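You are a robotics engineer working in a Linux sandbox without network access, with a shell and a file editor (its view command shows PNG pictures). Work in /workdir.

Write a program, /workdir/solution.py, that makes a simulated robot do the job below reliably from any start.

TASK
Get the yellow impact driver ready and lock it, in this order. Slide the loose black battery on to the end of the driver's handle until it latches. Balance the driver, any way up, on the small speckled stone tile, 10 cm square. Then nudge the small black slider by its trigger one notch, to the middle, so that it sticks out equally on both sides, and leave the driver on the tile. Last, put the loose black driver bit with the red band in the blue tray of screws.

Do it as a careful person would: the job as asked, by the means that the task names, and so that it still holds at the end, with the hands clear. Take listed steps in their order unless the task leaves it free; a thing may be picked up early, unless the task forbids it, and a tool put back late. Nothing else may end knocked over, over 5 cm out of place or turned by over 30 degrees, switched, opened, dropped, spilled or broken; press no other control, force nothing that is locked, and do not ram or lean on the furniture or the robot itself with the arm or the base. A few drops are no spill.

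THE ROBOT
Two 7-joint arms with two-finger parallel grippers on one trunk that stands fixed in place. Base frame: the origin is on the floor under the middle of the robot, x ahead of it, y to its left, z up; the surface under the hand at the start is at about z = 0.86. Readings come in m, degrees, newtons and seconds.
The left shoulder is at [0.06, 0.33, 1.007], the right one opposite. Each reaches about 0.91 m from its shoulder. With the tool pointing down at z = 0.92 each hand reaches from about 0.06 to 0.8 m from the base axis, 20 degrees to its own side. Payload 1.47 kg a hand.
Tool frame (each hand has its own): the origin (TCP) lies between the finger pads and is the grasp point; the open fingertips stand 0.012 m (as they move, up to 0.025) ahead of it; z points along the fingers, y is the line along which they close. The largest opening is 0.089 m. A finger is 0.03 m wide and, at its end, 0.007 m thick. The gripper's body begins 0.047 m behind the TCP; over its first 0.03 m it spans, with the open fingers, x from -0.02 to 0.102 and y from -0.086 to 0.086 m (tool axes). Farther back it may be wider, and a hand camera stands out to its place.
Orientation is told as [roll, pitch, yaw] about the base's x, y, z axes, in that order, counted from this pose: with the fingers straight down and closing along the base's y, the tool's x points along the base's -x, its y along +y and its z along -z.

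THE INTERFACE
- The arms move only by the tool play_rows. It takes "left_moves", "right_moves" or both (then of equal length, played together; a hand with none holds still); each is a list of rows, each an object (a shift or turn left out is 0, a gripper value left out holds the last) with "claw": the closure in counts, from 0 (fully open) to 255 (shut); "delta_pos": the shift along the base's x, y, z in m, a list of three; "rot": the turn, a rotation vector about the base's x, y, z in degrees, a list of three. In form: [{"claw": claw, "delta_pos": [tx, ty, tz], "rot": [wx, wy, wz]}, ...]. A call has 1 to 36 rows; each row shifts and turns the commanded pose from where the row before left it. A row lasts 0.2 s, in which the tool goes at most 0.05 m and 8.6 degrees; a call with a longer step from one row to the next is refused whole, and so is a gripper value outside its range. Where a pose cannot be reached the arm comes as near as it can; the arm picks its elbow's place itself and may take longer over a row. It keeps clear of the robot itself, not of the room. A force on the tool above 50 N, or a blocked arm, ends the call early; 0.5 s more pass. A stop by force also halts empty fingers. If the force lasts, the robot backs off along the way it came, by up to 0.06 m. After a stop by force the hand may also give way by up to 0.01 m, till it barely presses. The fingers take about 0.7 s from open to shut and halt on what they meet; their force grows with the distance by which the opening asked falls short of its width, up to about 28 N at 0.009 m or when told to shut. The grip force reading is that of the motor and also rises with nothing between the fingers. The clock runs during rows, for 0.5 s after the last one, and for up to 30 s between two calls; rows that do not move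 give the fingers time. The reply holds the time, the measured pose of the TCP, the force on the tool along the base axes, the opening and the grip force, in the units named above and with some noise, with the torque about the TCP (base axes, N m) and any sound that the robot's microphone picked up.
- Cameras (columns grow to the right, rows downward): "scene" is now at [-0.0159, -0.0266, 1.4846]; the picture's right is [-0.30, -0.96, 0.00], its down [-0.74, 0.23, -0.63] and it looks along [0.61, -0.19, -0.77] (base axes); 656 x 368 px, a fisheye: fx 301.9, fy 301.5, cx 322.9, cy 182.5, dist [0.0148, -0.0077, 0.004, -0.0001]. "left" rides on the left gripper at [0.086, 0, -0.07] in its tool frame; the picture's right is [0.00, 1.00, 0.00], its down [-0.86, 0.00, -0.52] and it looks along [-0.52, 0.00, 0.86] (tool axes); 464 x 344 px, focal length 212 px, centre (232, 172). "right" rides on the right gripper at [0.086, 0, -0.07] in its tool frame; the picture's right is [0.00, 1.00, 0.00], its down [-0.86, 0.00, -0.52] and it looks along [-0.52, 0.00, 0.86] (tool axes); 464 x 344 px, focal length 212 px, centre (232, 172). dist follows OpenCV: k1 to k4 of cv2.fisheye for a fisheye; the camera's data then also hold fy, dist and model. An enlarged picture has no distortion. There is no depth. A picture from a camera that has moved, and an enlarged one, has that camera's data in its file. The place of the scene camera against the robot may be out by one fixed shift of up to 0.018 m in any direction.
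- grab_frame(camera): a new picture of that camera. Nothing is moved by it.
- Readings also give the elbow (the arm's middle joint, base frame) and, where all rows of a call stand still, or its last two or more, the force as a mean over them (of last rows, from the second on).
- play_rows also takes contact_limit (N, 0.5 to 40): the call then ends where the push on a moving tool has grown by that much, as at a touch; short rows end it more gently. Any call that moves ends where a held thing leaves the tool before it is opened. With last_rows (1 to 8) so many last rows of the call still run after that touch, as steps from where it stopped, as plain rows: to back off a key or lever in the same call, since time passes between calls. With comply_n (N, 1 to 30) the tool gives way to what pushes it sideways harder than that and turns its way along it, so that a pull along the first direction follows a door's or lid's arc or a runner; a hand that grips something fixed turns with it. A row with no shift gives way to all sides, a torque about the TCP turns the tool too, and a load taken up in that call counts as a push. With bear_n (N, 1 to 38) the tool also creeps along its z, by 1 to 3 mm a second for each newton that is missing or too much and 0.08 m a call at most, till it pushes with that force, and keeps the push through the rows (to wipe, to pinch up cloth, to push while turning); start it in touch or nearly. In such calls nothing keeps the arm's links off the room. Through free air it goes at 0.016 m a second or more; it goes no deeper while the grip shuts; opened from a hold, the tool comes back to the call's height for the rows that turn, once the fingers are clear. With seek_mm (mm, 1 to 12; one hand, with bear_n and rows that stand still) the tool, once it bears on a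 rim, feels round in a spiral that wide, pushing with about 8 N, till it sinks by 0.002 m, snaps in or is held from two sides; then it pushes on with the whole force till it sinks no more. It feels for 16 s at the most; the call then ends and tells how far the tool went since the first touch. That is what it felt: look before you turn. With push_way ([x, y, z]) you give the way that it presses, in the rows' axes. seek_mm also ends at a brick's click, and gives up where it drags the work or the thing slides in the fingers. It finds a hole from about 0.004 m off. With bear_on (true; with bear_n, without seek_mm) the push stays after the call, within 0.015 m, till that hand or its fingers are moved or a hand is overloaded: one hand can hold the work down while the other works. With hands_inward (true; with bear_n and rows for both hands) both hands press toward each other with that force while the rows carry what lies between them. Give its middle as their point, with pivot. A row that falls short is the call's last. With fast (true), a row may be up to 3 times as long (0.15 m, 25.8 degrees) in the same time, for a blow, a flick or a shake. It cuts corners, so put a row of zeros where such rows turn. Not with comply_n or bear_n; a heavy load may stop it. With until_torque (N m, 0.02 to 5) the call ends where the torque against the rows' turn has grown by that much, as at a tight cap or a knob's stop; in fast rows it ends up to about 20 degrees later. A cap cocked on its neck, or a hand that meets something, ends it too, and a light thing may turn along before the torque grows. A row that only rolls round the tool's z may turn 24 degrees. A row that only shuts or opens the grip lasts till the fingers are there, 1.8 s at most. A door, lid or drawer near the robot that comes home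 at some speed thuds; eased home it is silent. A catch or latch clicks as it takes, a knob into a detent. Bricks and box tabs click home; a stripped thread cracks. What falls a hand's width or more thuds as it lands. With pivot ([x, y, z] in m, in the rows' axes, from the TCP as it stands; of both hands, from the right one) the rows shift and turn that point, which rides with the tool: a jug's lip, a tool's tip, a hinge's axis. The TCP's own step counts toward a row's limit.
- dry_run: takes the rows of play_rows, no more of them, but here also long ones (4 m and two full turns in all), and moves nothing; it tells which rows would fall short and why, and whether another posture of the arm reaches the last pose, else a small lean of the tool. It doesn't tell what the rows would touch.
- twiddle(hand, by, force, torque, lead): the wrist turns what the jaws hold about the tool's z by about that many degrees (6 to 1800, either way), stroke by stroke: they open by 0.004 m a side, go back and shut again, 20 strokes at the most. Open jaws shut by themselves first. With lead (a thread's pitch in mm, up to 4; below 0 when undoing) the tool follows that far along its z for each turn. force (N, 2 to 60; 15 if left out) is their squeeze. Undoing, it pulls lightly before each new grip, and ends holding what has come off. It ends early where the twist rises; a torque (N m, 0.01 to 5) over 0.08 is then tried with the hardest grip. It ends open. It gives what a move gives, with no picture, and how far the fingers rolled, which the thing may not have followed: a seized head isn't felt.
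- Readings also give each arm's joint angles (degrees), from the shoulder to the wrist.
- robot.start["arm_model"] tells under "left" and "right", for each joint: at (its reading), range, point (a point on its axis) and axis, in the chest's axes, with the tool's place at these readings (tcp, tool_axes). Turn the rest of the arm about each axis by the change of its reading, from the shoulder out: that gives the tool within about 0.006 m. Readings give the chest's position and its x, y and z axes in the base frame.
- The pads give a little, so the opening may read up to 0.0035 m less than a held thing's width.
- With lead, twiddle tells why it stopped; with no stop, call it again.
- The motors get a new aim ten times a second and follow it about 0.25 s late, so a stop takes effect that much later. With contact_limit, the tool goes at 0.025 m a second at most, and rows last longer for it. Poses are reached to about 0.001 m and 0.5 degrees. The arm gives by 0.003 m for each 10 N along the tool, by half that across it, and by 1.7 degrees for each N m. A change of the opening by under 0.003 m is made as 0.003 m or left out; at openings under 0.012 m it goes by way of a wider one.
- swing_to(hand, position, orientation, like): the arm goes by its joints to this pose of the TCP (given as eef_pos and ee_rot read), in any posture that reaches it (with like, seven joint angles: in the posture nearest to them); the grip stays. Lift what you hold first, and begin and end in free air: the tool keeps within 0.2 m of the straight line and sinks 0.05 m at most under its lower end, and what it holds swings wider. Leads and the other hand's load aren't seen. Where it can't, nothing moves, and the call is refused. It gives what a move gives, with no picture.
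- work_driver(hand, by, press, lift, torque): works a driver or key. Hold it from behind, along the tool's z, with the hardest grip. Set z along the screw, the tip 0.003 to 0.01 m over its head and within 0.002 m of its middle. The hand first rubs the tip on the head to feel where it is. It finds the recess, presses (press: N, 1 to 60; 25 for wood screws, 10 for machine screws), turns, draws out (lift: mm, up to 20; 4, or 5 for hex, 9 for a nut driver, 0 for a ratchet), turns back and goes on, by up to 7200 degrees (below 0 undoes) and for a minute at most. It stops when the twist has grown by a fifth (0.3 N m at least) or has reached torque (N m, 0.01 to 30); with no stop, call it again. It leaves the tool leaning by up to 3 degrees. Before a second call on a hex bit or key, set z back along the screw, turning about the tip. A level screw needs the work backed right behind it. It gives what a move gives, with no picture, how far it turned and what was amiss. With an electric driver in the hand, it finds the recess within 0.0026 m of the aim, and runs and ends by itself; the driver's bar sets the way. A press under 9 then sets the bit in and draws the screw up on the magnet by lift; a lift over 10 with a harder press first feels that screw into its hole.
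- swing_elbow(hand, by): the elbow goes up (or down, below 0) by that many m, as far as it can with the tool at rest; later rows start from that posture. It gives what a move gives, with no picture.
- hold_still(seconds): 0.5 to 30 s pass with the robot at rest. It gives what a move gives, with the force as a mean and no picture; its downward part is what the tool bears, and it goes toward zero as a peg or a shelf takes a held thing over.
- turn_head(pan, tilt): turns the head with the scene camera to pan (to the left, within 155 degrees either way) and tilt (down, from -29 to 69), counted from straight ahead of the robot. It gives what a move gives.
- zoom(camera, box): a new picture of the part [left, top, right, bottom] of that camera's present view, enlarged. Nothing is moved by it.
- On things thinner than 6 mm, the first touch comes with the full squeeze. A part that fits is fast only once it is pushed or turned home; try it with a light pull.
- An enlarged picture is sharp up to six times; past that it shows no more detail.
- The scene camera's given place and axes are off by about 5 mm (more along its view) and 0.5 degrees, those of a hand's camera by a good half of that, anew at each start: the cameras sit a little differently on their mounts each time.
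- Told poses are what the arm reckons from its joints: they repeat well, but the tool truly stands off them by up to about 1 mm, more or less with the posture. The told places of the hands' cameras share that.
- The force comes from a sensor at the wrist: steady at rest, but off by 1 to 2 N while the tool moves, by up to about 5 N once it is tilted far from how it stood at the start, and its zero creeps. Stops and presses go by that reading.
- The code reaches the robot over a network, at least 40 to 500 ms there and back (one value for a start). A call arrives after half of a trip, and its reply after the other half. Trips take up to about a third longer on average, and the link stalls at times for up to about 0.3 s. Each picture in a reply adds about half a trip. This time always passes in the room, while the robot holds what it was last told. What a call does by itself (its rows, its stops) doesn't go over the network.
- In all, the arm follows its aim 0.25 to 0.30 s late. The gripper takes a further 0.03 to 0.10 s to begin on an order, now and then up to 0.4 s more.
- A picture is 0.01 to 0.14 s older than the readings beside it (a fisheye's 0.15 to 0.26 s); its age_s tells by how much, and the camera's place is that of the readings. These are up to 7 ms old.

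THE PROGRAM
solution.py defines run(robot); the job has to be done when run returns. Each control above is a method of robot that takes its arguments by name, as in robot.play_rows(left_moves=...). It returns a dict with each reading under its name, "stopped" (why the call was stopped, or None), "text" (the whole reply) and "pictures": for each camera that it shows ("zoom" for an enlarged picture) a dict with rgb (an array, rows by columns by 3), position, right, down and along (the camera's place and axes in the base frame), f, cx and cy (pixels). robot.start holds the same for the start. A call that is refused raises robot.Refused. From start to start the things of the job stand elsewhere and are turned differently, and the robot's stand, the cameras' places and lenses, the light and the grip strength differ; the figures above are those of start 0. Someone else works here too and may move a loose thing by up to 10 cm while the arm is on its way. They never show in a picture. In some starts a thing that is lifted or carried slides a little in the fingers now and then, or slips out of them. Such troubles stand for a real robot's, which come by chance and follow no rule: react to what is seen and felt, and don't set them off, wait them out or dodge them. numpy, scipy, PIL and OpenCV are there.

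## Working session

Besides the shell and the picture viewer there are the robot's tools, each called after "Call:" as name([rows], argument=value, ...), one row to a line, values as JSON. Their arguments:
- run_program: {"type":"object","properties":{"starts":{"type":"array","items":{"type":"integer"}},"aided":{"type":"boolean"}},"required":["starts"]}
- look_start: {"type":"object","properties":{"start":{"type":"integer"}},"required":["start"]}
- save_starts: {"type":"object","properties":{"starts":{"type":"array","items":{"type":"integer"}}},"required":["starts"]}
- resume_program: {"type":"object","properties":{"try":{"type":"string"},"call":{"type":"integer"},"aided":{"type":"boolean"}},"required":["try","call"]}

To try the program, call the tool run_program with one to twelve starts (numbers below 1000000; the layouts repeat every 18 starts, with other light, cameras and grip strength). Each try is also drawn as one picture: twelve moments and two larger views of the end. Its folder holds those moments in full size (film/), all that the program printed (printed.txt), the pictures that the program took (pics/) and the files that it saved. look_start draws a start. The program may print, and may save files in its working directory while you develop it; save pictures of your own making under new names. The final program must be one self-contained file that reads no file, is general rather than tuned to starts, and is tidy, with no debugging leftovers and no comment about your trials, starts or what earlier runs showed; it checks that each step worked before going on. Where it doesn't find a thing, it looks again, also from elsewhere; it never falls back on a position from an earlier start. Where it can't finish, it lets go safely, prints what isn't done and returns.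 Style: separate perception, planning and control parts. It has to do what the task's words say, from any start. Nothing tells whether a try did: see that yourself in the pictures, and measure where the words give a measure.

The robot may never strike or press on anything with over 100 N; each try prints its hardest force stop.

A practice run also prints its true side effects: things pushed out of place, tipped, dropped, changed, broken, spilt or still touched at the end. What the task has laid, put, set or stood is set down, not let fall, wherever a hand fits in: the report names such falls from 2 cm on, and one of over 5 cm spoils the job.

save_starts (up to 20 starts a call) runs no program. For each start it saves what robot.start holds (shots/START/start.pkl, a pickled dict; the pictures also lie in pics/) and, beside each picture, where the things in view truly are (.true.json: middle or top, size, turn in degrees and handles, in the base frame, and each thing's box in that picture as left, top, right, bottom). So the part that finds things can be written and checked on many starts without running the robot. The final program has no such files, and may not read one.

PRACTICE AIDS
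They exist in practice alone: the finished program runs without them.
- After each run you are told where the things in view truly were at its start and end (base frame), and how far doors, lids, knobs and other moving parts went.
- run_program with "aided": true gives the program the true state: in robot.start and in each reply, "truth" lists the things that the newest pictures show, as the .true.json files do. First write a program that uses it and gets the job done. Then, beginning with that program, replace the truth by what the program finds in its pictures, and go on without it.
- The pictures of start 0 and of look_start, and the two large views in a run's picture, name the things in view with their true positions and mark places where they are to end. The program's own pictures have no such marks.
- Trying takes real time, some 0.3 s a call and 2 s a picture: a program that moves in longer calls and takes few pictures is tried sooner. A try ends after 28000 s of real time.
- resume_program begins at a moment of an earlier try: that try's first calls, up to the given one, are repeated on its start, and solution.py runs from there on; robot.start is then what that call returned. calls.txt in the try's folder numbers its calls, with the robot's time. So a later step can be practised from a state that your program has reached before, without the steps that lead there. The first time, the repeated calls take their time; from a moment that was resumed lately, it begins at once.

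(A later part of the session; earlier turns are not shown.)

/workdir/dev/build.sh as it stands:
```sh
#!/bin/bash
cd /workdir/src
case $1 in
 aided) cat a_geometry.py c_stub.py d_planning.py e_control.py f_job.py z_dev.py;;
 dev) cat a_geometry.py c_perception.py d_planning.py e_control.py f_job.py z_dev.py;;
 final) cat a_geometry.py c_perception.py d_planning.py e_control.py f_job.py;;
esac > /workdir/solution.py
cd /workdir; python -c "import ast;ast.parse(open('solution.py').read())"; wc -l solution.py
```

```bash
cd /workdir; grep -E "see#|!!|==" runs/029_start0/log.txt | grep -E "bit|tray" | cut -c1-100 | sed -n '8,50p'; grep -h "look_in_hand" runs/027*/log.txt | awk '{print $6,$7,$8}' | paste - - | head -20
```

```text
  see#6 look left tray  -> [0.6197,0.0021,0.86]/90.2 [0.78]
  see#9 find tray -> [0.6233,-0.003,0.86]/-90.9 [0.55]
  see#9 find bit -> [0.5531,0.0462,0.86]/88.9 [0.4]
  see#12 find tray -> [0.6242,-0.0019,0.86]/-89.4 [0.55]
  see#12 find bit -> [0.5524,0.0462,0.86]/89.1 [0.34]
== stow_bit
== inspect_bit
== approach left bit
  see#13 look left bit   -> [0.5475,0.0475,0.86]/88.7 [0.78]
  see#14 look left bit   -> None [-1.0]
!! the bit is not where it was
  see#17 find tray -> [0.6241,-0.0025,0.86]/-91.6 [0.55]
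  see#17 find bit -> [0.459,0.0292,0.86]/80.4 [0.56]
== stow_bit
== pick_bit left
== approach left bit
  see#18 look left bit   -> [0.4593,0.03,0.86]/79.2 [0.87]
  see#19 look left bit   -> [0.4595,0.0293,0.86]/79.4 [0.8]
== lay_bit left 
  see#20 look left tray  -> [0.6215,0.003,0.86]/-90.0 [0.77]
  see#21 look left bit -> [0.6401,-0.0259,0.864]/-89.6 [0.77]
  see#24 find tray -> [0.6256,-0.0002,0.86]/91.4 [0.47]
  see#25 find bit -> [0.6423,-0.0285,0.86]/-89.4 [0.17]
[0.4205,-0.0999,0.9037]/179.1 tilt[0.3,0.0] [0.71]	[0.3624,0.097,0.9029]/-30.3 tilt[-0.4,0.3] [0.46]
[0.4647,-0.1542,0.9046]/179.2 tilt[0.4,0.7] [0.74]	[0.3596,0.0919,0.9021]/-30.0 [0.44] 
[0.4202,-0.1033,0.9043]/179.5 tilt[-1.0,0.4] [0.73]	[0.3843,0.167,0.9029]/-30.4 tilt[0.2,0.2] [0.52]
[0.4188,-0.0542,0.906]/178.3 tilt[-0.2,0.6] [0.72]	[0.2784,0.14,0.9018]/-15.1 [0.46] 
[0.419,-0.1557,0.9056]/178.5 tilt[-0.8,0.8] [0.72]	[0.3151,0.0813,0.9042]/-30.2 tilt[-0.3,0.3] [0.46]
[0.4162,-0.1015,0.9035]/179.3 tilt[0.7,0.1] [0.68]	[0.3997,0.1978,0.9017]/-30.3 [0.48] 
[0.4217,-0.0987,0.9028]/179.9 tilt[-0.6,-0.1] [0.7]	[0.4228,0.2277,0.9028]/-29.9 tilt[-0.6,0.2] [0.56]
[0.4164,-0.1049,0.9051]/178.1 tilt[-0.1,0.8] [0.71]	[0.3967,0.2409,0.9016]/-30.0 [0.52] 
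[0.4672,-0.1036,0.9042]/178.5 tilt[-0.1,0.4] [0.74]	[0.3785,0.0817,0.9024]/-30.3 tilt[-0.6,0.2] [0.4]
[0.4671,-0.1009,0.9065]/179.1 [0.74] 	[0.4196,0.2266,0.9028]/-30.3 tilt[-0.9,0.0] [0.4]
```

```bash
cd /workdir; bash dev/build.sh dev
```

```text
1660 solution.py
```

Call:
run_program(starts=[53,48,49,51,52,54,56,60,64,65,68,71])

```text
start 53: the program ran to its end; ended at 349 s after 235 calls; force stops 0; side effects: none; picture: runs/030_start53/film.png
truly, at the start (base frame, m): yellow impact driver middle [0.39, -0.1, 0.948], turned 180.0 degrees; black countertop sample middle [0.36, 0.094, 0.87], turned -12.0 degrees; yellow impact driver direction slider middle [0.419, -0.096, 0.918], slid to 0.004 (shut -0.004, open 0.004); driver bit middle [0.315, 0.269, 0.864], turned -133.0 degrees; screw tray middle [0.57, 0.05, 0.877], turned -90.0 degrees; yellow impact driver trigger middle [0.398, -0.1, 0.938], slid to -0.0 (shut 0.0, open 0.008); yellow impact driver battery middle [0.315, -0.03, 0.883], turned -180.0 degrees; caulking gun trigger middle [0.375, -0.304, 0.878], turned to -0.0 degrees (shut 0.0, open 20.0); caulking gun middle [0.363, -0.362, 0.881], turned 10.0 degrees; cabinet screw middle [0.541, 0.099, 0.868], turned -88.0 degrees; tack cloth middle [0.318, 0.397, 0.863], its own corners [[0.39, 0.486, 0.864], [0.233, 0.469, 0.863], [0.248, 0.312, 0.863], [0.404, 0.329, 0.864]], 100% lying open; cabinet screw middle [0.562, 0.097, 0.868], turned -94.0 degrees; cabinet screw middle [0.582, 0.097, 0.868], turned -96.0 degrees; cabinet screw middle [0.542, 0.029, 0.868], turned -85.0 degrees; microfiber cloth middle [0.551, 0.33, 0.866], its own corners [[0.601, 0.431, 0.863], [0.598, 0.43, 0.869], [0.595, 0.231, 0.869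], [0.599, 0.231, 0.863]], 52% lying open; cabinet screw middle [0.56, 0.03, 0.868], turned -88.0 degrees
truly, at the end (base frame, m): yellow impact driver middle [0.389, 0.081, 0.968], turned -30.0 degrees; black countertop sample middle [0.36, 0.094, 0.87], turned -12.0 degrees; yellow impact driver direction slider middle [0.364, 0.095, 0.938], slid to 0.0002 (shut -0.004, open 0.004); driver bit middle [0.591, 0.08, 0.867], turned -89.0 degrees; screw tray middle [0.57, 0.05, 0.877], turned -90.0 degrees; yellow impact driver battery middle [0.363, 0.096, 1.079], turned -29.0 degrees; yellow impact driver trigger middle [0.382, 0.085, 0.958], slid to -0.0 (shut 0.0, open 0.008); caulking gun trigger middle [0.375, -0.304, 0.878], turned to -0.0 degrees (shut 0.0, open 20.0); caulking gun middle [0.363, -0.362, 0.881], turned 10.0 degrees; tack cloth middle [0.318, 0.397, 0.863], its own corners [[0.39, 0.486, 0.864], [0.233, 0.469, 0.863], [0.248, 0.312, 0.863], [0.404, 0.329, 0.864]], 100% lying open; cabinet screw middle [0.541, 0.099, 0.868], turned -88.0 degrees; microfiber cloth middle [0.551, 0.33, 0.866], its own corners [[0.601, 0.431, 0.863], [0.598, 0.43, 0.869], [0.595, 0.231, 0.869], [0.599, 0.231, 0.863]], 52% lying open; cabinet screw middle [0.561, 0.097, 0.868], turned -95.0 degrees; cabinet screw middle [0.576, 0.098, 0.868], turned -103.0 degrees
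truly, parts that move: yellow impact driver direction slider slides from -4 (shut) to 4 (open) mm: 4 at the start, 0.2 to 4 on the way, 0.2 at the end; yellow impact driver trigger slides from 0 (shut) to 8 (open) mm: -0 at the start, -0 to -0 on the way, -0 at the end; caulking gun trigger turns from 0 (shut) to 20 (open) degrees: -0 at the start, -0 to -0 on the way, -0 at the end; yellow impact driver battery gauge button slides from 0 (shut) to 3 (open) mm: -0 at the start, -0 to -0 on the way, -0 at the end; yellow impact driver battery release catch slides from 0 (shut) to 3 (open) mm: -0 at the start, -0 to -0 on the way, -0 at the end
   slide_battery (0, 17) None
The battery is latched.
The driver stands on the tile.
The slider is 0.1 mm from the middle.
The bit lies in the tray.
The job is done.

start 48: the program ran to its end; ended at 572 s after 503 calls; force stops 0; side effects: none; picture: runs/030_start48/film.png
truly, at the start (base frame, m): yellow impact driver middle [0.44, -0.15, 0.948], turned 180.0 degrees; black countertop sample middle [0.377, 0.139, 0.87], turned -156.0 degrees; yellow impact driver direction slider middle [0.469, -0.146, 0.918], slid to 0.004 (shut -0.004, open 0.004); driver bit middle [0.329, 0.011, 0.864], turned -106.0 degrees; screw tray middle [0.62, 0.0, 0.877], turned -90.0 degrees; yellow impact driver trigger middle [0.448, -0.15, 0.938], slid to -0.0 (shut 0.0, open 0.008); yellow impact driver battery middle [0.365, -0.08, 0.883], turned 180.0 degrees; cabinet screw middle [0.591, 0.048, 0.868], turned -88.0 degrees; cabinet screw middle [0.612, 0.047, 0.868], turned -94.0 degrees; cabinet screw middle [0.592, -0.021, 0.868], turned -85.0 degrees; tack cloth middle [0.368, 0.346, 0.863], its own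 corners [[0.44, 0.435, 0.864], [0.284, 0.418, 0.863], [0.298, 0.262, 0.863], [0.454, 0.279, 0.864]], 100% lying open; cabinet screw middle [0.632, 0.047, 0.868], turned -96.0 degrees; cabinet screw middle [0.61, -0.021, 0.868], turned -88.0 degrees; caulking gun trigger middle [0.425, -0.354, 0.878], turned to -0.0 degrees (shut 0.0, open 20.0); microfiber cloth middle [0.601, 0.28, 0.866], its own corners [[0.651, 0.381, 0.863], [0.648, 0.38, 0.869], [0.645, 0.181, 0.869], [0.649, 0.181, 0.863]], 52% lying open; caulking gun middle [0.413, -0.413, 0.881], turned 10.0 degrees
truly, at the end (base frame, m): yellow impact driver middle [0.406, 0.126, 0.968], turned -29.0 degrees; black countertop sample middle [0.377, 0.139, 0.87], turned -156.0 degrees; yellow impact driver direction slider middle [0.379, 0.136, 0.938], slid to 0.004 (shut -0.004, open 0.004); driver bit middle [0.329, 0.011, 0.864], turned -106.0 degrees; screw tray middle [0.62, 0.0, 0.877], turned -90.0 degrees; yellow impact driver battery gauge button middle [0.424, 0.096, 1.088], slid to -0.0 (shut 0.0, open 0.003); yellow impact driver battery middle [0.38, 0.14, 1.079], turned -29.0 degrees; yellow impact driver battery release catch middle [0.432, 0.112, 1.069], slid to -0.0 (shut 0.0, open 0.003); yellow impact driver trigger middle [0.4, 0.129, 0.958], slid to -0.0 (shut 0.0, open 0.008); tack cloth middle [0.368, 0.346, 0.863], its own corners [[0.44, 0.435, 0.864], [0.284, 0.418, 0.863], [0.298, 0.262, 0.863], [0.454, 0.279, 0.864]], 100% lying open; microfiber cloth middle [0.601, 0.28, 0.866], its own corners [[0.651, 0.381, 0.863], [0.648, 0.38, 0.869], [0.645, 0.181, 0.869], [0.649, 0.181, 0.863]], 52% lying open; shipping label middle [0.738, -0.03, 0.88], turned -90.0 degrees; caulking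 gun trigger middle [0.425, -0.354, 0.878], turned to -0.0 degrees (shut 0.0, open 20.0)
truly, parts that move: yellow impact driver direction slider slides from -4 (shut) to 4 (open) mm: 4 at the start, 4 to 4 on the way, 4 at the end; yellow impact driver trigger slides from 0 (shut) to 8 (open) mm: -0 at the start, -0 to -0 on the way, -0 at the end; caulking gun trigger turns from 0 (shut) to 20 (open) degrees: -0 at the start, -0 to -0 on the way, -0 at the end; yellow impact driver battery gauge button slides from 0 (shut) to 3 (open) mm: -0 at the start, -0 to -0 on the way, -0 at the end; yellow impact driver battery release catch slides from 0 (shut) to 3 (open) mm: -0 at the start, -0 to -0 on the way, -0 at the end
   slide_battery (0, 17) None
The battery is latched.
The driver stands on the tile.
Setback: the slider does not come to the middle.
Setback: the slider does not come to the middle.
Setback: the slider does not come to the middle.
Setback: the slider cannot be seen.
Setback: the slider does not come to the middle.
Setback: the slider does not come to the middle.
Not done: centring the slider; putting the bit in the tray

start 49: the program ran to its end; ended at 356 s after 244 calls; force stops 0; side effects: none; picture: runs/030_start49/film.png
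truly, at the start (base frame, m): yellow impact driver middle [0.39, -0.1, 0.948], turned 180.0 degrees; black countertop sample middle [0.291, 0.086, 0.87], turned 90.0 degrees; yellow impact driver direction slider middle [0.419, -0.096, 0.918], slid to 0.004 (shut -0.004, open 0.004); driver bit middle [0.407, 0.202, 0.864], turned 126.0 degrees; screw tray middle [0.57, 0.05, 0.877], turned -90.0 degrees; yellow impact driver trigger middle [0.398, -0.1, 0.938], slid to -0.0 (shut 0.0, open 0.008); yellow impact driver battery middle [0.315, -0.03, 0.883], turned 180.0 degrees; caulking gun trigger middle [0.375, -0.304, 0.878], turned to -0.0 degrees (shut 0.0, open 20.0); yellow impact driver battery release catch middle [0.256, -0.03, 0.873], slid to -0.0 (shut 0.0, open 0.003); cabinet screw middle [0.541, 0.099, 0.868], turned -88.0 degrees; cabinet screw middle [0.562, 0.097, 0.868], turned -94.0 degrees; caulking gun middle [0.363, -0.363, 0.881], turned 10.0 degrees; cabinet screw middle [0.542, 0.029, 0.868], turned -85.0 degrees; cabinet screw middle [0.582, 0.097, 0.868], turned -96.0 degrees; tack cloth middle [0.318, 0.396, 0.863], its own corners [[0.39, 0.486, 0.864], [0.234, 0.469, 0.863], [0.248, 0.312, 0.863], [0.404, 0.329, 0.864]], 100% lying open; cabinet screw middle [0.56, 0.029, 0.868], turned -88.0 degrees
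truly, at the end (base frame, m): yellow impact driver middle [0.315, 0.072, 0.968], turned -30.0 degrees; black countertop sample middle [0.291, 0.086, 0.87], turned 90.0 degrees; yellow impact driver direction slider middle [0.289, 0.086, 0.938], slid to 0.0003 (shut -0.004, open 0.004); driver bit middle [0.586, 0.022, 0.867], turned -90.0 degrees; screw tray middle [0.57, 0.05, 0.877], turned -90.0 degrees; yellow impact driver battery middle [0.288, 0.087, 1.079], turned -30.0 degrees; yellow impact driver trigger middle [0.308, 0.076, 0.958], slid to -0.0 (shut 0.0, open 0.008); caulking gun trigger middle [0.375, -0.304, 0.878], turned to -0.0 degrees (shut 0.0, open 20.0); caulking gun middle [0.363, -0.363, 0.881], turned 10.0 degrees; tack cloth middle [0.318, 0.396, 0.863], its own corners [[0.39, 0.486, 0.864], [0.234, 0.469, 0.863], [0.248, 0.312, 0.863], [0.404, 0.329, 0.864]], 100% lying open; cabinet screw middle [0.541, 0.099, 0.868], turned -88.0 degrees; microfiber cloth middle [0.551, 0.33, 0.866], its own corners [[0.601, 0.431, 0.863], [0.598, 0.43, 0.869], [0.595, 0.231, 0.869], [0.599, 0.231, 0.863]], 52% lying open; cabinet screw middle [0.562, 0.097, 0.868], turned -94.0 degrees; cabinet screw middle [0.582, 0.097, 0.868], turned -96.0 degrees
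truly, parts that move: yellow impact driver direction slider slides from -4 (shut) to 4 (open) mm: 4 at the start, 0.3 to 4 on the way, 0.3 at the end; yellow impact driver trigger slides from 0 (shut) to 8 (open) mm: -0 at the start, -0 to -0 on the way, -0 at the end; caulking gun trigger turns from 0 (shut) to 20 (open) degrees: -0 at the start, -0 to -0 on the way, -0 at the end; yellow impact driver battery release catch slides from 0 (shut) to 3 (open) mm: -0 at the start, -0 to -0 on the way, -0 at the end; yellow impact driver battery gauge button slides from 0 (shut) to 3 (open) mm: -0 at the start, -0 to -0 on the way, -0 at the end
   slide_battery (0, 17) None
The battery is latched.
The driver stands on the tile.
The slider is 0.2 mm from the middle.
The bit lies in the tray.
The job is done.

start 51: the program ran to its end; ended at 355 s after 238 calls; force stops 0; side effects: none; picture: runs/030_start51/film.png
truly, at the start (base frame, m): yellow impact driver middle [0.44, -0.15, 0.948], turned 180.0 degrees; black countertop sample middle [0.326, 0.152, 0.87], turned 143.0 degrees; yellow impact driver direction slider middle [0.469, -0.146, 0.918], slid to 0.004 (shut -0.004, open 0.004); driver bit middle [0.35, 0.0, 0.864], turned 20.0 degrees; screw tray middle [0.62, 0.0, 0.877], turned -90.0 degrees; yellow impact driver trigger middle [0.448, -0.15, 0.938], slid to -0.0 (shut 0.0, open 0.008); yellow impact driver battery middle [0.365, -0.08, 0.883], turned 180.0 degrees; yellow impact driver battery release catch middle [0.306, -0.08, 0.873], slid to -0.0 (shut 0.0, open 0.003); caulking gun trigger middle [0.425, -0.354, 0.878], turned to -0.0 degrees (shut 0.0, open 20.0); caulking gun middle [0.413, -0.413, 0.881],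 turned 10.0 degrees
truly, at the end (base frame, m): yellow impact driver middle [0.354, 0.136, 0.968], turned -30.0 degrees; black countertop sample middle [0.326, 0.152, 0.87], turned 143.0 degrees; yellow impact driver direction slider middle [0.329, 0.15, 0.938], slid to 0.0002 (shut -0.004, open 0.004); driver bit middle [0.641, -0.029, 0.867], turned 90.0 degrees; screw tray middle [0.62, 0.0, 0.877], turned -90.0 degrees; yellow impact driver battery middle [0.328, 0.151, 1.079], turned -30.0 degrees; yellow impact driver trigger middle [0.347, 0.14, 0.958], slid to -0.0 (shut 0.0, open 0.008); caulking gun trigger middle [0.425, -0.354, 0.878], turned to -0.0 degrees (shut 0.0, open 20.0); tack cloth middle [0.368, 0.346, 0.863], its own corners [[0.44, 0.435, 0.864], [0.284, 0.418, 0.863], [0.298, 0.262, 0.863], [0.454, 0.279, 0.864]], 100% lying open; caulking gun middle [0.413, -0.413, 0.881], turned 10.0 degrees
truly, parts that move: yellow impact driver direction slider slides from -4 (shut) to 4 (open) mm: 4 at the start, 0.2 to 4 on the way, 0.2 at the end; yellow impact driver trigger slides from 0 (shut) to 8 (open) mm: -0 at the start, -0 to -0 on the way, -0 at the end; yellow impact driver battery release catch slides from 0 (shut) to 3 (open) mm: -0 at the start, -0 to -0 on the way, -0 at the end; caulking gun trigger turns from 0 (shut) to 20 (open) degrees: -0 at the start, -0 to -0 on the way, -0 at the end; yellow impact driver battery gauge button slides from 0 (shut) to 3 (open) mm: -0 at the start, -0 to -0 on the way, -0 at the end
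   slide_battery (0, 17) None
The battery is latched.
The driver stands on the tile.
The slider is 0.1 mm from the middle.
The bit lies in the tray.
The job is done.

start 52: the program ran to its end; ended at 420 s after 264 calls; force stops 0; side effects: none; picture: runs/030_start52/film.png
truly, at the start (base frame, m): yellow impact driver middle [0.39, -0.15, 0.948], turned 180.0 degrees; black countertop sample middle [0.396, 0.127, 0.87], turned -95.0 degrees; yellow impact driver direction slider middle [0.419, -0.146, 0.918], slid to 0.004 (shut -0.004, open 0.004); driver bit middle [0.314, 0.08, 0.864], turned 96.0 degrees; screw tray middle [0.581, -0.019, 0.877], turned -91.0 degrees; yellow impact driver trigger middle [0.398, -0.15, 0.938], slid to -0.0 (shut 0.0, open 0.008); yellow impact driver battery middle [0.315, -0.08, 0.883], turned 180.0 degrees; cabinet screw middle [0.553, 0.03, 0.868], turned -89.0 degrees; cabinet screw middle [0.573, 0.028, 0.868], turned -95.0 degrees; caulking gun trigger middle [0.375, -0.354, 0.878], turned to -0.0 degrees (shut 0.0, open 20.0); tack cloth middle [0.318, 0.346, 0.863], its own corners [[0.39, 0.436, 0.864], [0.234, 0.419, 0.863], [0.248, 0.262, 0.863], [0.404, 0.279, 0.864]], 100% lying open; microfiber cloth middle [0.551, 0.28, 0.866], its own corners [[0.601, 0.381, 0.863], [0.598, 0.38, 0.869], [0.595, 0.181, 0.869], [0.599, 0.181, 0.863]], 52% lying open; cabinet screw middle [0.594, 0.028, 0.868], turned -97.0 degrees; cabinet screw middle [0.553, -0.04, 0.868], turned -87.0 degrees; cabinet screw middle [0.571, -0.039, 0.868], turned -89.0 degrees
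truly, at the end (base frame, m): yellow impact driver middle [0.426, 0.114, 0.968], turned -30.0 degrees; black countertop sample middle [0.396, 0.127, 0.87], turned -95.0 degrees; yellow impact driver direction slider middle [0.401, 0.129, 0.938], slid to -0.0008 (shut -0.004, open 0.004); driver bit middle [0.599, -0.048, 0.867], turned -91.0 degrees; screw tray middle [0.581, -0.019, 0.877], turned -91.0 degrees; yellow impact driver battery middle [0.4, 0.129, 1.079], turned -30.0 degrees; yellow impact driver trigger middle [0.419, 0.118, 0.958], slid to -0.0 (shut 0.0, open 0.008); caulking gun trigger middle [0.375, -0.354, 0.878], turned to -0.0 degrees (shut 0.0, open 20.0); tack cloth middle [0.318, 0.346, 0.863], its own corners [[0.39, 0.436, 0.864], [0.234, 0.419, 0.863], [0.248, 0.262, 0.863], [0.404, 0.279, 0.864]], 100% lying open; caulking gun middle [0.363, -0.413, 0.881], turned 10.0 degrees; microfiber cloth middle [0.551, 0.28, 0.866], its own corners [[0.601, 0.381, 0.863], [0.598, 0.38, 0.869], [0.595, 0.181, 0.869], [0.599, 0.181, 0.863]], 52% lying open
truly, parts that move: yellow impact driver direction slider slides from -4 (shut) to 4 (open) mm: 4 at the start, -0.8 to 4 on the way, -0.8 at the end; yellow impact driver trigger slides from 0 (shut) to 8 (open) mm: -0 at the start, -0 to -0 on the way, -0 at the end; caulking gun trigger turns from 0 (shut) to 20 (open) degrees: -0 at the start, -0 to -0 on the way, -0 at the end; yellow impact driver battery gauge button slides from 0 (shut) to 3 (open) mm: -0 at the start, -0 to -0 on the way, -0 at the end; yellow impact driver battery release catch slides from 0 (shut) to 3 (open) mm: -0 at the start, -0 to -0 on the way, -0 at the end
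   slide_battery (0, 17) None
The battery is latched.
The driver stands on the tile.
The slider is 0.7 mm from the middle.
Setback: the left hand has no free way.
The bit lies in the tray.
The job is done.

start 54: the program ran to its end; ended at 329 s after 239 calls; force stops 0; side effects: none; picture: runs/030_start54/film.png
truly, at the start (base frame, m): yellow impact driver middle [0.44, -0.15, 0.948], turned 180.0 degrees; black countertop sample middle [0.356, 0.093, 0.87], turned 111.0 degrees; yellow impact driver direction slider middle [0.469, -0.146, 0.918], slid to 0.004 (shut -0.004, open 0.004); driver bit middle [0.388, 0.194, 0.864], turned 13.0 degrees; screw tray middle [0.62, 0.0, 0.877], turned -90.0 degrees; yellow impact driver trigger middle [0.448, -0.15, 0.938], slid to -0.0 (shut 0.0, open 0.008); yellow impact driver battery middle [0.365, -0.08, 0.883], turned -180.0 degrees; tack cloth middle [0.368, 0.347, 0.863], its own corners [[0.44, 0.436, 0.864], [0.283, 0.419, 0.863], [0.298, 0.262, 0.863], [0.454, 0.279, 0.864]], 100% lying open; cabinet screw middle [0.591, 0.049, 0.868], turned -88.0 degrees; cabinet screw middle [0.612, 0.047, 0.868], turned -94.0 degrees; cabinet screw middle [0.592, -0.021, 0.868], turned -85.0 degrees; caulking gun trigger middle [0.425, -0.354, 0.878], turned to -0.0 degrees (shut 0.0, open 20.0); cabinet screw middle [0.632, 0.047, 0.868], turned -96.0 degrees; cabinet screw middle [0.61, -0.02, 0.868], turned -88.0 degrees; microfiber cloth middle [0.601, 0.28, 0.866], its own corners [[0.651, 0.381, 0.863], [0.648, 0.38, 0.869], [0.645, 0.181, 0.869], [0.649, 0.181, 0.863]], 52% lying open
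truly, at the end (base frame, m): yellow impact driver middle [0.382, 0.077, 0.968], turned -31.0 degrees; black countertop sample middle [0.356, 0.093, 0.87], turned 111.0 degrees; yellow impact driver direction slider middle [0.357, 0.092, 0.938], slid to -0.0002 (shut -0.004, open 0.004); driver bit middle [0.652, 0.025, 0.867], turned 91.0 degrees; screw tray middle [0.62, 0.0, 0.877], turned -90.0 degrees; yellow impact driver battery middle [0.356, 0.092, 1.079], turned -30.0 degrees; yellow impact driver trigger middle [0.376, 0.08, 0.958], slid to -0.0 (shut 0.0, open 0.008); caulking gun trigger middle [0.425, -0.354, 0.878], turned to -0.0 degrees (shut 0.0, open 20.0); tack cloth middle [0.368, 0.347, 0.863], its own corners [[0.44, 0.436, 0.864], [0.283, 0.419, 0.863], [0.298, 0.262, 0.863], [0.454, 0.279, 0.864]], 100% lying open; caulking gun middle [0.413, -0.412, 0.881], turned 10.0 degrees
truly, parts that move: yellow impact driver direction slider slides from -4 (shut) to 4 (open) mm: 4 at the start, -0.2 to 4 on the way, -0.2 at the end; yellow impact driver trigger slides from 0 (shut) to 8 (open) mm: -0 at the start, -0 to -0 on the way, -0 at the end; caulking gun trigger turns from 0 (shut) to 20 (open) degrees: -0 at the start, -0 to -0 on the way, -0 at the end; yellow impact driver battery gauge button slides from 0 (shut) to 3 (open) mm: -0 at the start, -0 to -0 on the way, -0 at the end; yellow impact driver battery release catch slides from 0 (shut) to 3 (open) mm: -0 at the start, -0 to -0 on the way, -0 at the end
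   slide_battery (0, 17) None
The battery is latched.
The driver stands on the tile.
The slider is 0.1 mm from the middle.
The bit lies in the tray.
The job is done.

start 56: the program ran to its end; ended at 313 s after 243 calls; force stops 0; side effects: none; picture: runs/030_start56/film.png
truly, at the start (base frame, m): yellow impact driver middle [0.39, -0.05, 0.948], turned 180.0 degrees; black countertop sample middle [0.279, 0.141, 0.87], turned -96.0 degrees; yellow impact driver direction slider middle [0.419, -0.046, 0.918], slid to 0.004 (shut -0.004, open 0.004); driver bit middle [0.28, 0.303, 0.864], turned -27.0 degrees; screw tray middle [0.529, 0.117, 0.877], turned 67.0 degrees; yellow impact driver trigger middle [0.398, -0.05, 0.938], slid to -0.0 (shut 0.0, open 0.008); caulking gun trigger middle [0.375, -0.254, 0.878], turned to -0.0 degrees (shut 0.0, open 20.0); yellow impact driver battery middle [0.315, 0.02, 0.883], turned 180.0 degrees; caulking gun middle [0.363, -0.313, 0.881], turned 10.0 degrees; cabinet screw middle [0.5, 0.078, 0.868], turned 61.0 degrees; cabinet screw middle [0.519, 0.07, 0.868], turned 63.0 degrees; cabinet screw middle [0.546, 0.132, 0.868], turned 69.0 degrees; cabinet screw middle [0.537, 0.061, 0.868], turned 70.0 degrees; cabinet screw middle [0.563, 0.126, 0.868], turned 72.0 degrees; cabinet screw middle [0.555, 0.054, 0.868], turned 69.0 degrees; cabinet screw middle [0.582, 0.116, 0.868], turned 64.0 degrees
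truly, at the end (base frame, m): yellow impact driver middle [0.305, 0.126, 0.968], turned -29.0 degrees; black countertop sample middle [0.279, 0.141, 0.87], turned -96.0 degrees; yellow impact driver direction slider middle [0.28, 0.141, 0.938], slid to -0.0004 (shut -0.004, open 0.004); driver bit middle [0.557, 0.135, 0.867], turned 72.0 degrees; screw tray middle [0.529, 0.117, 0.877], turned 67.0 degrees; yellow impact driver battery middle [0.279, 0.141, 1.079], turned -30.0 degrees; yellow impact driver battery gauge button middle [0.321, 0.096, 1.088], slid to -0.0 (shut 0.0, open 0.003); yellow impact driver trigger middle [0.298, 0.13, 0.958], slid to -0.0 (shut 0.0, open 0.008); caulking gun trigger middle [0.375, -0.254, 0.878], turned to -0.0 degrees (shut 0.0, open 20.0); caulking gun middle [0.363, -0.313, 0.881], turned 10.0 degrees; cabinet screw middle [0.5, 0.078, 0.868], turned 61.0 degrees; cabinet screw middle [0.544, 0.132, 0.868], turned 72.0 degrees; cabinet screw middle [0.519, 0.07, 0.868], turned 63.0 degrees; tack cloth middle [0.318, 0.446, 0.863], its own corners [[0.39, 0.536, 0.864], [0.234, 0.519, 0.863], [0.248, 0.362, 0.863], [0.405, 0.379, 0.864]], 100% lying open; cabinet screw middle [0.563, 0.125, 0.868], turned 70.0 degrees; cabinet screw middle [0.537, 0.061, 0.868], turned 70.0 degrees
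truly, parts that move: yellow impact driver direction slider slides from -4 (shut) to 4 (open) mm: 4 at the start, -0.4 to 4 on the way, -0.4 at the end; yellow impact driver trigger slides from 0 (shut) to 8 (open) mm: -0 at the start, -0 to -0 on the way, -0 at the end; caulking gun trigger turns from 0 (shut) to 20 (open) degrees: -0 at the start, -0 to -0 on the way, -0 at the end; yellow impact driver battery gauge button slides from 0 (shut) to 3 (open) mm: -0 at the start, -0 to -0 on the way, -0 at the end; yellow impact driver battery release catch slides from 0 (shut) to 3 (open) mm: -0 at the start, -0 to -0 on the way, -0 at the end
   slide_battery (0, 17) None
The battery is latched.
The driver stands on the tile.
The slider is 0.3 mm from the middle.
The bit lies in the tray.
The job is done.

start 60: the program ran to its end; ended at 313 s after 240 calls; force stops 0; side effects: none; picture: runs/030_start60/film.png
truly, at the start (base frame, m): yellow impact driver middle [0.39, -0.1, 0.948], turned 180.0 degrees; black countertop sample middle [0.422, 0.228, 0.87], turned 104.0 degrees; yellow impact driver direction slider middle [0.419, -0.096, 0.918], slid to 0.004 (shut -0.004, open 0.004); driver bit middle [0.39, 0.074, 0.864], turned 115.0 degrees; screw tray middle [0.57, 0.05, 0.877], turned -90.0 degrees; yellow impact driver trigger middle [0.398, -0.1, 0.938], slid to -0.0 (shut 0.0, open 0.008); caulking gun trigger middle [0.375, -0.304, 0.878], turned to -0.0 degrees (shut 0.0, open 20.0); yellow impact driver battery middle [0.315, -0.03, 0.883], turned -180.0 degrees; yellow impact driver battery release catch middle [0.256, -0.03, 0.873], slid to -0.0 (shut 0.0, open 0.003); caulking gun middle [0.363, -0.362, 0.881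], turned 10.0 degrees; cabinet screw middle [0.541, 0.099, 0.868], turned -88.0 degrees; cabinet screw middle [0.562, 0.097, 0.868], turned -94.0 degrees; cabinet screw middle [0.542, 0.029, 0.868], turned -85.0 degrees; cabinet screw middle [0.582, 0.097, 0.868], turned -96.0 degrees; cabinet screw middle [0.56, 0.03, 0.868], turned -88.0 degrees; microfiber cloth middle [0.551, 0.33, 0.866], its own corners [[0.601, 0.431, 0.863], [0.598, 0.43, 0.869], [0.595, 0.231, 0.869], [0.599, 0.231, 0.863]], 52% lying open
truly, at the end (base frame, m): yellow impact driver middle [0.452, 0.216, 0.968], turned -30.0 degrees; black countertop sample middle [0.422, 0.228, 0.87], turned 104.0 degrees; yellow impact driver direction slider middle [0.427, 0.231, 0.938], slid to -0.0001 (shut -0.004, open 0.004); driver bit middle [0.592, 0.021, 0.867], turned 90.0 degrees; screw tray middle [0.57, 0.05, 0.877], turned -90.0 degrees; yellow impact driver battery middle [0.426, 0.231, 1.079], turned -30.0 degrees; yellow impact driver trigger middle [0.445, 0.22, 0.958], slid to -0.0 (shut 0.0, open 0.008); caulking gun trigger middle [0.375, -0.304, 0.878], turned to -0.0 degrees (shut 0.0, open 20.0); caulking gun middle [0.363, -0.362, 0.881], turned 10.0 degrees; tack cloth middle [0.318, 0.397, 0.863], its own corners [[0.39, 0.486, 0.864], [0.233, 0.469, 0.863], [0.248, 0.312, 0.863], [0.404, 0.329, 0.864]], 100% lying open; cabinet screw middle [0.541, 0.099, 0.868], turned -88.0 degrees; microfiber cloth middle [0.551, 0.33, 0.866], its own corners [[0.601, 0.431, 0.863], [0.598, 0.43, 0.869], [0.595, 0.231, 0.869], [0.599, 0.231, 0.863]], 52% lying open; cabinet screw middle [0.562, 0.097, 0.868], turned -94.0 degrees; cabinet screw middle [0.582, 0.097, 0.868], turned -96.0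 degrees
truly, parts that move: yellow impact driver direction slider slides from -4 (shut) to 4 (open) mm: 4 at the start, -0.1 to 4 on the way, -0.1 at the end; yellow impact driver trigger slides from 0 (shut) to 8 (open) mm: -0 at the start, -0 to -0 on the way, -0 at the end; caulking gun trigger turns from 0 (shut) to 20 (open) degrees: -0 at the start, -0 to -0 on the way, -0 at the end; yellow impact driver battery release catch slides from 0 (shut) to 3 (open) mm: -0 at the start, -0 to -0 on the way, -0 at the end; yellow impact driver battery gauge button slides from 0 (shut) to 3 (open) mm: -0 at the start, -0 to -0 on the way, -0 at the end
   slide_battery (0, 17) None
The battery is latched.
The driver stands on the tile.
The slider is 0.0 mm from the middle.
The bit lies in the tray.
The job is done.

start 64: the program ran to its end; ended at 378 s after 281 calls; force stops 0; side effects: none; picture: runs/030_start64/film.png
truly, at the start (base frame, m): yellow impact driver middle [0.608, -0.184, 0.948], turned -81.0 degrees; black countertop sample middle [0.481, 0.221, 0.87], turned 171.0 degrees; yellow impact driver direction slider middle [0.6, -0.156, 0.918], slid to 0.004 (shut -0.004, open 0.004); driver bit middle [0.306, 0.264, 0.864], turned -119.0 degrees; screw tray middle [0.62, 0.1, 0.877], turned -90.0 degrees; nozzle cap middle [0.399, -0.549, 0.888], turned 10.0 degrees; backsplash mock-up middle [0.55, -0.7, 0.995], turned -90.0 degrees; yellow impact driver battery middle [0.365, 0.02, 0.883], turned 180.0 degrees; caulking gun middle [0.413, -0.313, 0.881], turned 10.0 degrees; cabinet screw middle [0.591, 0.148, 0.868], turned -88.0 degrees; cabinet screw middle [0.592, 0.079, 0.868], turned -85.0 degrees; cabinet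 screw middle [0.612, 0.147, 0.868], turned -94.0 degrees; cabinet screw middle [0.61, 0.079, 0.868], turned -88.0 degrees
truly, at the end (base frame, m): yellow impact driver middle [0.512, 0.211, 0.968], turned -30.0 degrees; black countertop sample middle [0.481, 0.221, 0.87], turned 171.0 degrees; yellow impact driver direction slider middle [0.487, 0.225, 0.938], slid to -0.0001 (shut -0.004, open 0.004); driver bit middle [0.625, 0.074, 0.867], turned -92.0 degrees; screw tray middle [0.62, 0.1, 0.877], turned -90.0 degrees; yellow impact driver battery middle [0.486, 0.226, 1.079], turned -29.0 degrees; yellow impact driver trigger middle [0.505, 0.214, 0.958], slid to -0.0 (shut 0.0, open 0.008); caulking gun middle [0.413, -0.313, 0.881], turned 10.0 degrees; caulking gun trigger middle [0.425, -0.254, 0.878], turned to -0.0 degrees (shut 0.0, open 20.0); tack cloth middle [0.368, 0.446, 0.863], its own corners [[0.44, 0.535, 0.864], [0.284, 0.518, 0.863], [0.298, 0.362, 0.863], [0.455, 0.379, 0.864]], 100% lying open; cabinet screw middle [0.591, 0.148, 0.868], turned -88.0 degrees
truly, parts that move: yellow impact driver direction slider slides from -4 (shut) to 4 (open) mm: 4 at the start, -0.1 to 4 on the way, -0.1 at the end; caulking gun trigger turns from 0 (shut) to 20 (open) degrees: -0 at the start, -0 to -0 on the way, -0 at the end; yellow impact driver trigger slides from 0 (shut) to 8 (open) mm: -0 at the start, -0 to -0 on the way, -0 at the end; yellow impact driver battery gauge button slides from 0 (shut) to 3 (open) mm: -0 at the start, -0 to -0 on the way, -0 at the end; yellow impact driver battery release catch slides from 0 (shut) to 3 (open) mm: -0 at the start, -0 to -0 on the way, -0 at the end
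   slide_battery (0, 17) None
The battery is latched.
The driver stands on the tile.
The slider is 0.2 mm from the middle.
The bit lies in the tray.
The job is done.

start 65: the program ran to its end; ended at 341 s after 265 calls; force stops 0; side effects: none; picture: runs/030_start65/film.png
truly, at the start (base frame, m): yellow impact driver middle [0.543, -0.315, 0.948], turned -91.0 degrees; black countertop sample middle [0.406, 0.149, 0.87], turned -34.0 degrees; yellow impact driver direction slider middle [0.54, -0.286, 0.918], slid to 0.004 (shut -0.004, open 0.004); driver bit middle [0.295, 0.021, 0.864], turned -108.0 degrees; screw tray middle [0.505, -0.048, 0.877], turned 105.0 degrees; yellow impact driver battery middle [0.315, -0.08, 0.883], turned 180.0 degrees; yellow impact driver battery release catch middle [0.256, -0.08, 0.873], slid to -0.0 (shut 0.0, open 0.003); cabinet screw middle [0.509, -0.026, 0.868], turned 107.0 degrees; cabinet screw middle [0.526, -0.021, 0.868], turned 109.0 degrees; cabinet screw middle [0.505, -0.097, 0.868], turned 99.0 degrees; caulking gun trigger middle [0.375, -0.354, 0.878], turned to -0.0 degrees (shut 0.0, open 20.0); cabinet screw middle [0.547, -0.017, 0.868], turned 101.0 degrees; cabinet screw middle [0.525, -0.092, 0.868], turned 101.0 degrees; caulking gun middle [0.363, -0.413, 0.881], turned 10.0 degrees; cabinet screw middle [0.545, -0.088, 0.868], turned 107.0 degrees; yellow impact driver trigger middle [0.543, -0.308, 0.938], slid to -0.0 (shut 0.0, open 0.008)
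truly, at the end (base frame, m): yellow impact driver middle [0.435, 0.136, 0.968], turned -29.0 degrees; black countertop sample middle [0.406, 0.149, 0.87], turned -34.0 degrees; yellow impact driver direction slider middle [0.409, 0.149, 0.938], slid to 0.0001 (shut -0.004, open 0.004); driver bit middle [0.478, -0.056, 0.867], turned 105.0 degrees; screw tray middle [0.505, -0.048, 0.877], turned 105.0 degrees; yellow impact driver battery middle [0.409, 0.15, 1.079], turned -30.0 degrees; yellow impact driver trigger middle [0.428, 0.139, 0.958], slid to -0.0 (shut 0.0, open 0.008); caulking gun trigger middle [0.375, -0.353, 0.878], turned to -0.0 degrees (shut 0.0, open 20.0); tack cloth middle [0.318, 0.346, 0.863], its own corners [[0.39, 0.436, 0.864], [0.234, 0.419, 0.863], [0.248, 0.262, 0.863], [0.404, 0.279, 0.864]], 100% lying open; caulking gun middle [0.363, -0.412, 0.881], turned 11.0 degrees; microfiber cloth middle [0.551, 0.28, 0.866], its own corners [[0.601, 0.381, 0.863], [0.598, 0.38, 0.869], [0.595, 0.181, 0.869], [0.599, 0.181, 0.863]], 52% lying open; cabinet screw middle [0.505, -0.097, 0.868], turned 99.0 degrees; cabinet screw middle [0.525, -0.092, 0.868], turned 101.0 degrees; cabinet screw middle [0.545, -0.088, 0.868], turned 107.0 degrees
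truly, parts that move: yellow impact driver direction slider slides from -4 (shut) to 4 (open) mm: 4 at the start, 0.1 to 4 on the way, 0.1 at the end; yellow impact driver battery release catch slides from 0 (shut) to 3 (open) mm: -0 at the start, -0 to -0 on the way, -0 at the end; caulking gun trigger turns from 0 (shut) to 20 (open) degrees: -0 at the start, -0 to -0 on the way, -0 at the end; yellow impact driver trigger slides from 0 (shut) to 8 (open) mm: -0 at the start, -0 to -0 on the way, -0 at the end; yellow impact driver battery gauge button slides from 0 (shut) to 3 (open) mm: -0 at the start, -0 to -0 on the way, -0 at the end
   slide_battery (0, 17) None
The battery is latched.
The driver stands on the tile.
The slider is 0.2 mm from the middle.
The bit lies in the tray.
The job is done.

start 68: the program ran to its end; ended at 348 s after 258 calls; force stops 0; side effects: none; picture: runs/030_start68/film.png
truly, at the start (base frame, m): yellow impact driver middle [0.573, -0.157, 0.948], turned -98.0 degrees; black countertop sample middle [0.423, 0.175, 0.87], turned 70.0 degrees; yellow impact driver direction slider middle [0.573, -0.127, 0.918], slid to 0.004 (shut -0.004, open 0.004); driver bit middle [0.279, 0.241, 0.864], turned -148.0 degrees; screw tray middle [0.57, 0.05, 0.877], turned -90.0 degrees; caulking gun trigger middle [0.375, -0.304, 0.878], turned to -0.0 degrees (shut 0.0, open 20.0); yellow impact driver trigger middle [0.574, -0.149, 0.938], slid to -0.0 (shut 0.0, open 0.008); yellow impact driver battery middle [0.315, -0.03, 0.883], turned -180.0 degrees; yellow impact driver battery release catch middle [0.256, -0.03, 0.873], slid to -0.0 (shut 0.0, open 0.003); caulking gun middle [0.363, -0.362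, 0.881], turned 10.0 degrees; cabinet screw middle [0.542, 0.029, 0.868], turned -85.0 degrees; cabinet screw middle [0.56, 0.03, 0.868], turned -88.0 degrees
truly, at the end (base frame, m): yellow impact driver middle [0.455, 0.169, 0.968], turned -15.0 degrees; black countertop sample middle [0.423, 0.175, 0.87], turned 69.0 degrees; yellow impact driver direction slider middle [0.427, 0.176, 0.938], slid to 0.0004 (shut -0.004, open 0.004); driver bit middle [0.568, 0.025, 0.867], turned -89.0 degrees; screw tray middle [0.57, 0.05, 0.877], turned -90.0 degrees; yellow impact driver battery middle [0.426, 0.177, 1.079], turned -15.0 degrees; yellow impact driver trigger middle [0.447, 0.171, 0.958], slid to -0.0 (shut 0.0, open 0.008); caulking gun trigger middle [0.375, -0.304, 0.878], turned to -0.0 degrees (shut 0.0, open 20.0); caulking gun middle [0.363, -0.362, 0.881], turned 10.0 degrees; tack cloth middle [0.318, 0.397, 0.863], its own corners [[0.39, 0.486, 0.864], [0.233, 0.469, 0.863], [0.248, 0.312, 0.863], [0.404, 0.329, 0.864]], 100% lying open; cabinet screw middle [0.541, 0.099, 0.868], turned -88.0 degrees; microfiber cloth middle [0.551, 0.33, 0.866], its own corners [[0.601, 0.431, 0.863], [0.598, 0.43, 0.869], [0.595, 0.231, 0.869], [0.599, 0.231, 0.863]], 52% lying open; cabinet screw middle [0.562, 0.097, 0.868], turned -94.0 degrees
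truly, parts that move: yellow impact driver direction slider slides from -4 (shut) to 4 (open) mm: 4 at the start, 0.4 to 4 on the way, 0.4 at the end; caulking gun trigger turns from 0 (shut) to 20 (open) degrees: -0 at the start, -0 to -0 on the way, -0 at the end; yellow impact driver trigger slides from 0 (shut) to 8 (open) mm: -0 at the start, -0 to -0 on the way, -0 at the end; yellow impact driver battery release catch slides from 0 (shut) to 3 (open) mm: -0 at the start, -0 to -0 on the way, -0 at the end; yellow impact driver battery gauge button slides from 0 (shut) to 3 (open) mm: -0 at the start, -0 to -0 on the way, -0 at the end
   slide_battery (0, 17) None
The battery is latched.
The driver stands on the tile.
The slider is 0.2 mm from the middle.
The bit lies in the tray.
The job is done.

start 71: the program ran to its end; ended at 271 s after 274 calls; force stops 0; side effects: none; picture: runs/030_start71/film.png
truly, at the start (base frame, m): yellow impact driver middle [0.39, -0.1, 0.948], turned 180.0 degrees; black countertop sample middle [0.36, 0.094, 0.87], turned -12.0 degrees; yellow impact driver direction slider middle [0.419, -0.096, 0.918], slid to 0.004 (shut -0.004, open 0.004); driver bit middle [0.315, 0.269, 0.864], turned -133.0 degrees; screw tray middle [0.57, 0.05, 0.877], turned -90.0 degrees; yellow impact driver trigger middle [0.398, -0.1, 0.938], slid to -0.0 (shut 0.0, open 0.008); yellow impact driver battery middle [0.315, -0.03, 0.883], turned 180.0 degrees; yellow impact driver battery gauge button middle [0.256, -0.012, 0.892], slid to -0.0 (shut 0.0, open 0.003); caulking gun trigger middle [0.375, -0.304, 0.878], turned to -0.0 degrees (shut 0.0, open 20.0); cabinet screw middle [0.541, 0.099, 0.868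], turned -88.0 degrees; cabinet screw middle [0.562, 0.097, 0.868], turned -94.0 degrees; cabinet screw middle [0.542, 0.029, 0.868], turned -85.0 degrees; cabinet screw middle [0.56, 0.029, 0.868], turned -88.0 degrees; cabinet screw middle [0.582, 0.097, 0.868], turned -96.0 degrees; caulking gun middle [0.363, -0.363, 0.881], turned 10.0 degrees; microfiber cloth middle [0.551, 0.33, 0.866], its own corners [[0.601, 0.431, 0.863], [0.598, 0.43, 0.869], [0.595, 0.231, 0.869], [0.599, 0.231, 0.863]], 52% lying open
truly, at the end (base frame, m): yellow impact driver middle [0.385, 0.073, 0.968], turned -45.0 degrees; black countertop sample middle [0.36, 0.094, 0.87], turned -12.0 degrees; yellow impact driver direction slider middle [0.364, 0.093, 0.938], slid to 0.0003 (shut -0.004, open 0.004); driver bit middle [0.315, 0.269, 0.864], turned -133.0 degrees; screw tray middle [0.57, 0.05, 0.877], turned -90.0 degrees; yellow impact driver trigger middle [0.38, 0.078, 0.958], slid to -0.0 (shut 0.0, open 0.008); yellow impact driver battery middle [0.364, 0.094, 1.079], turned -45.0 degrees; yellow impact driver battery release catch middle [0.406, 0.052, 1.069], slid to -0.0 (shut 0.0, open 0.003); yellow impact driver battery gauge button middle [0.393, 0.039, 1.088], slid to -0.0 (shut 0.0, open 0.003); tack cloth middle [0.318, 0.396, 0.863], its own corners [[0.39, 0.486, 0.864], [0.234, 0.469, 0.863], [0.248, 0.312, 0.863], [0.404, 0.329, 0.864]], 100% lying open; shipping label middle [0.688, 0.02, 0.88], turned -90.0 degrees; microfiber cloth middle [0.551, 0.33, 0.866], its own corners [[0.601, 0.431, 0.863], [0.598, 0.43, 0.869], [0.595, 0.231, 0.869], [0.599, 0.231, 0.863]], 52% lying open; caulking gun middle [0.363, -0.363, 0.881], turned 10.0 degrees
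truly, parts that move: yellow impact driver direction slider slides from -4 (shut) to 4 (open) mm: 4 at the start, 0.3 to 4 on the way, 0.3 at the end; yellow impact driver trigger slides from 0 (shut) to 8 (open) mm: -0 at the start, -0 to -0 on the way, -0 at the end; yellow impact driver battery gauge button slides from 0 (shut) to 3 (open) mm: -0 at the start, -0 to -0 on the way, -0 at the end; caulking gun trigger turns from 0 (shut) to 20 (open) degrees: -0 at the start, -0 to -0 on the way, -0 at the end; yellow impact driver battery release catch slides from 0 (shut) to 3 (open) mm: -0 at the start, -0 to -0 on the way, -0 at the end
   slide_battery (0, 17) None
The battery is latched.
The driver stands on the tile.
The slider is 0.3 mm from the middle.
Setback: the right hand has no free way.
Setback: the right hand has no free way.
Setback: the right hand has no free way.
Setback: the right hand has no free way.
Setback: the right hand has no free way.
Setback: the right hand has no free way.
Not done: putting the bit in the tray
```

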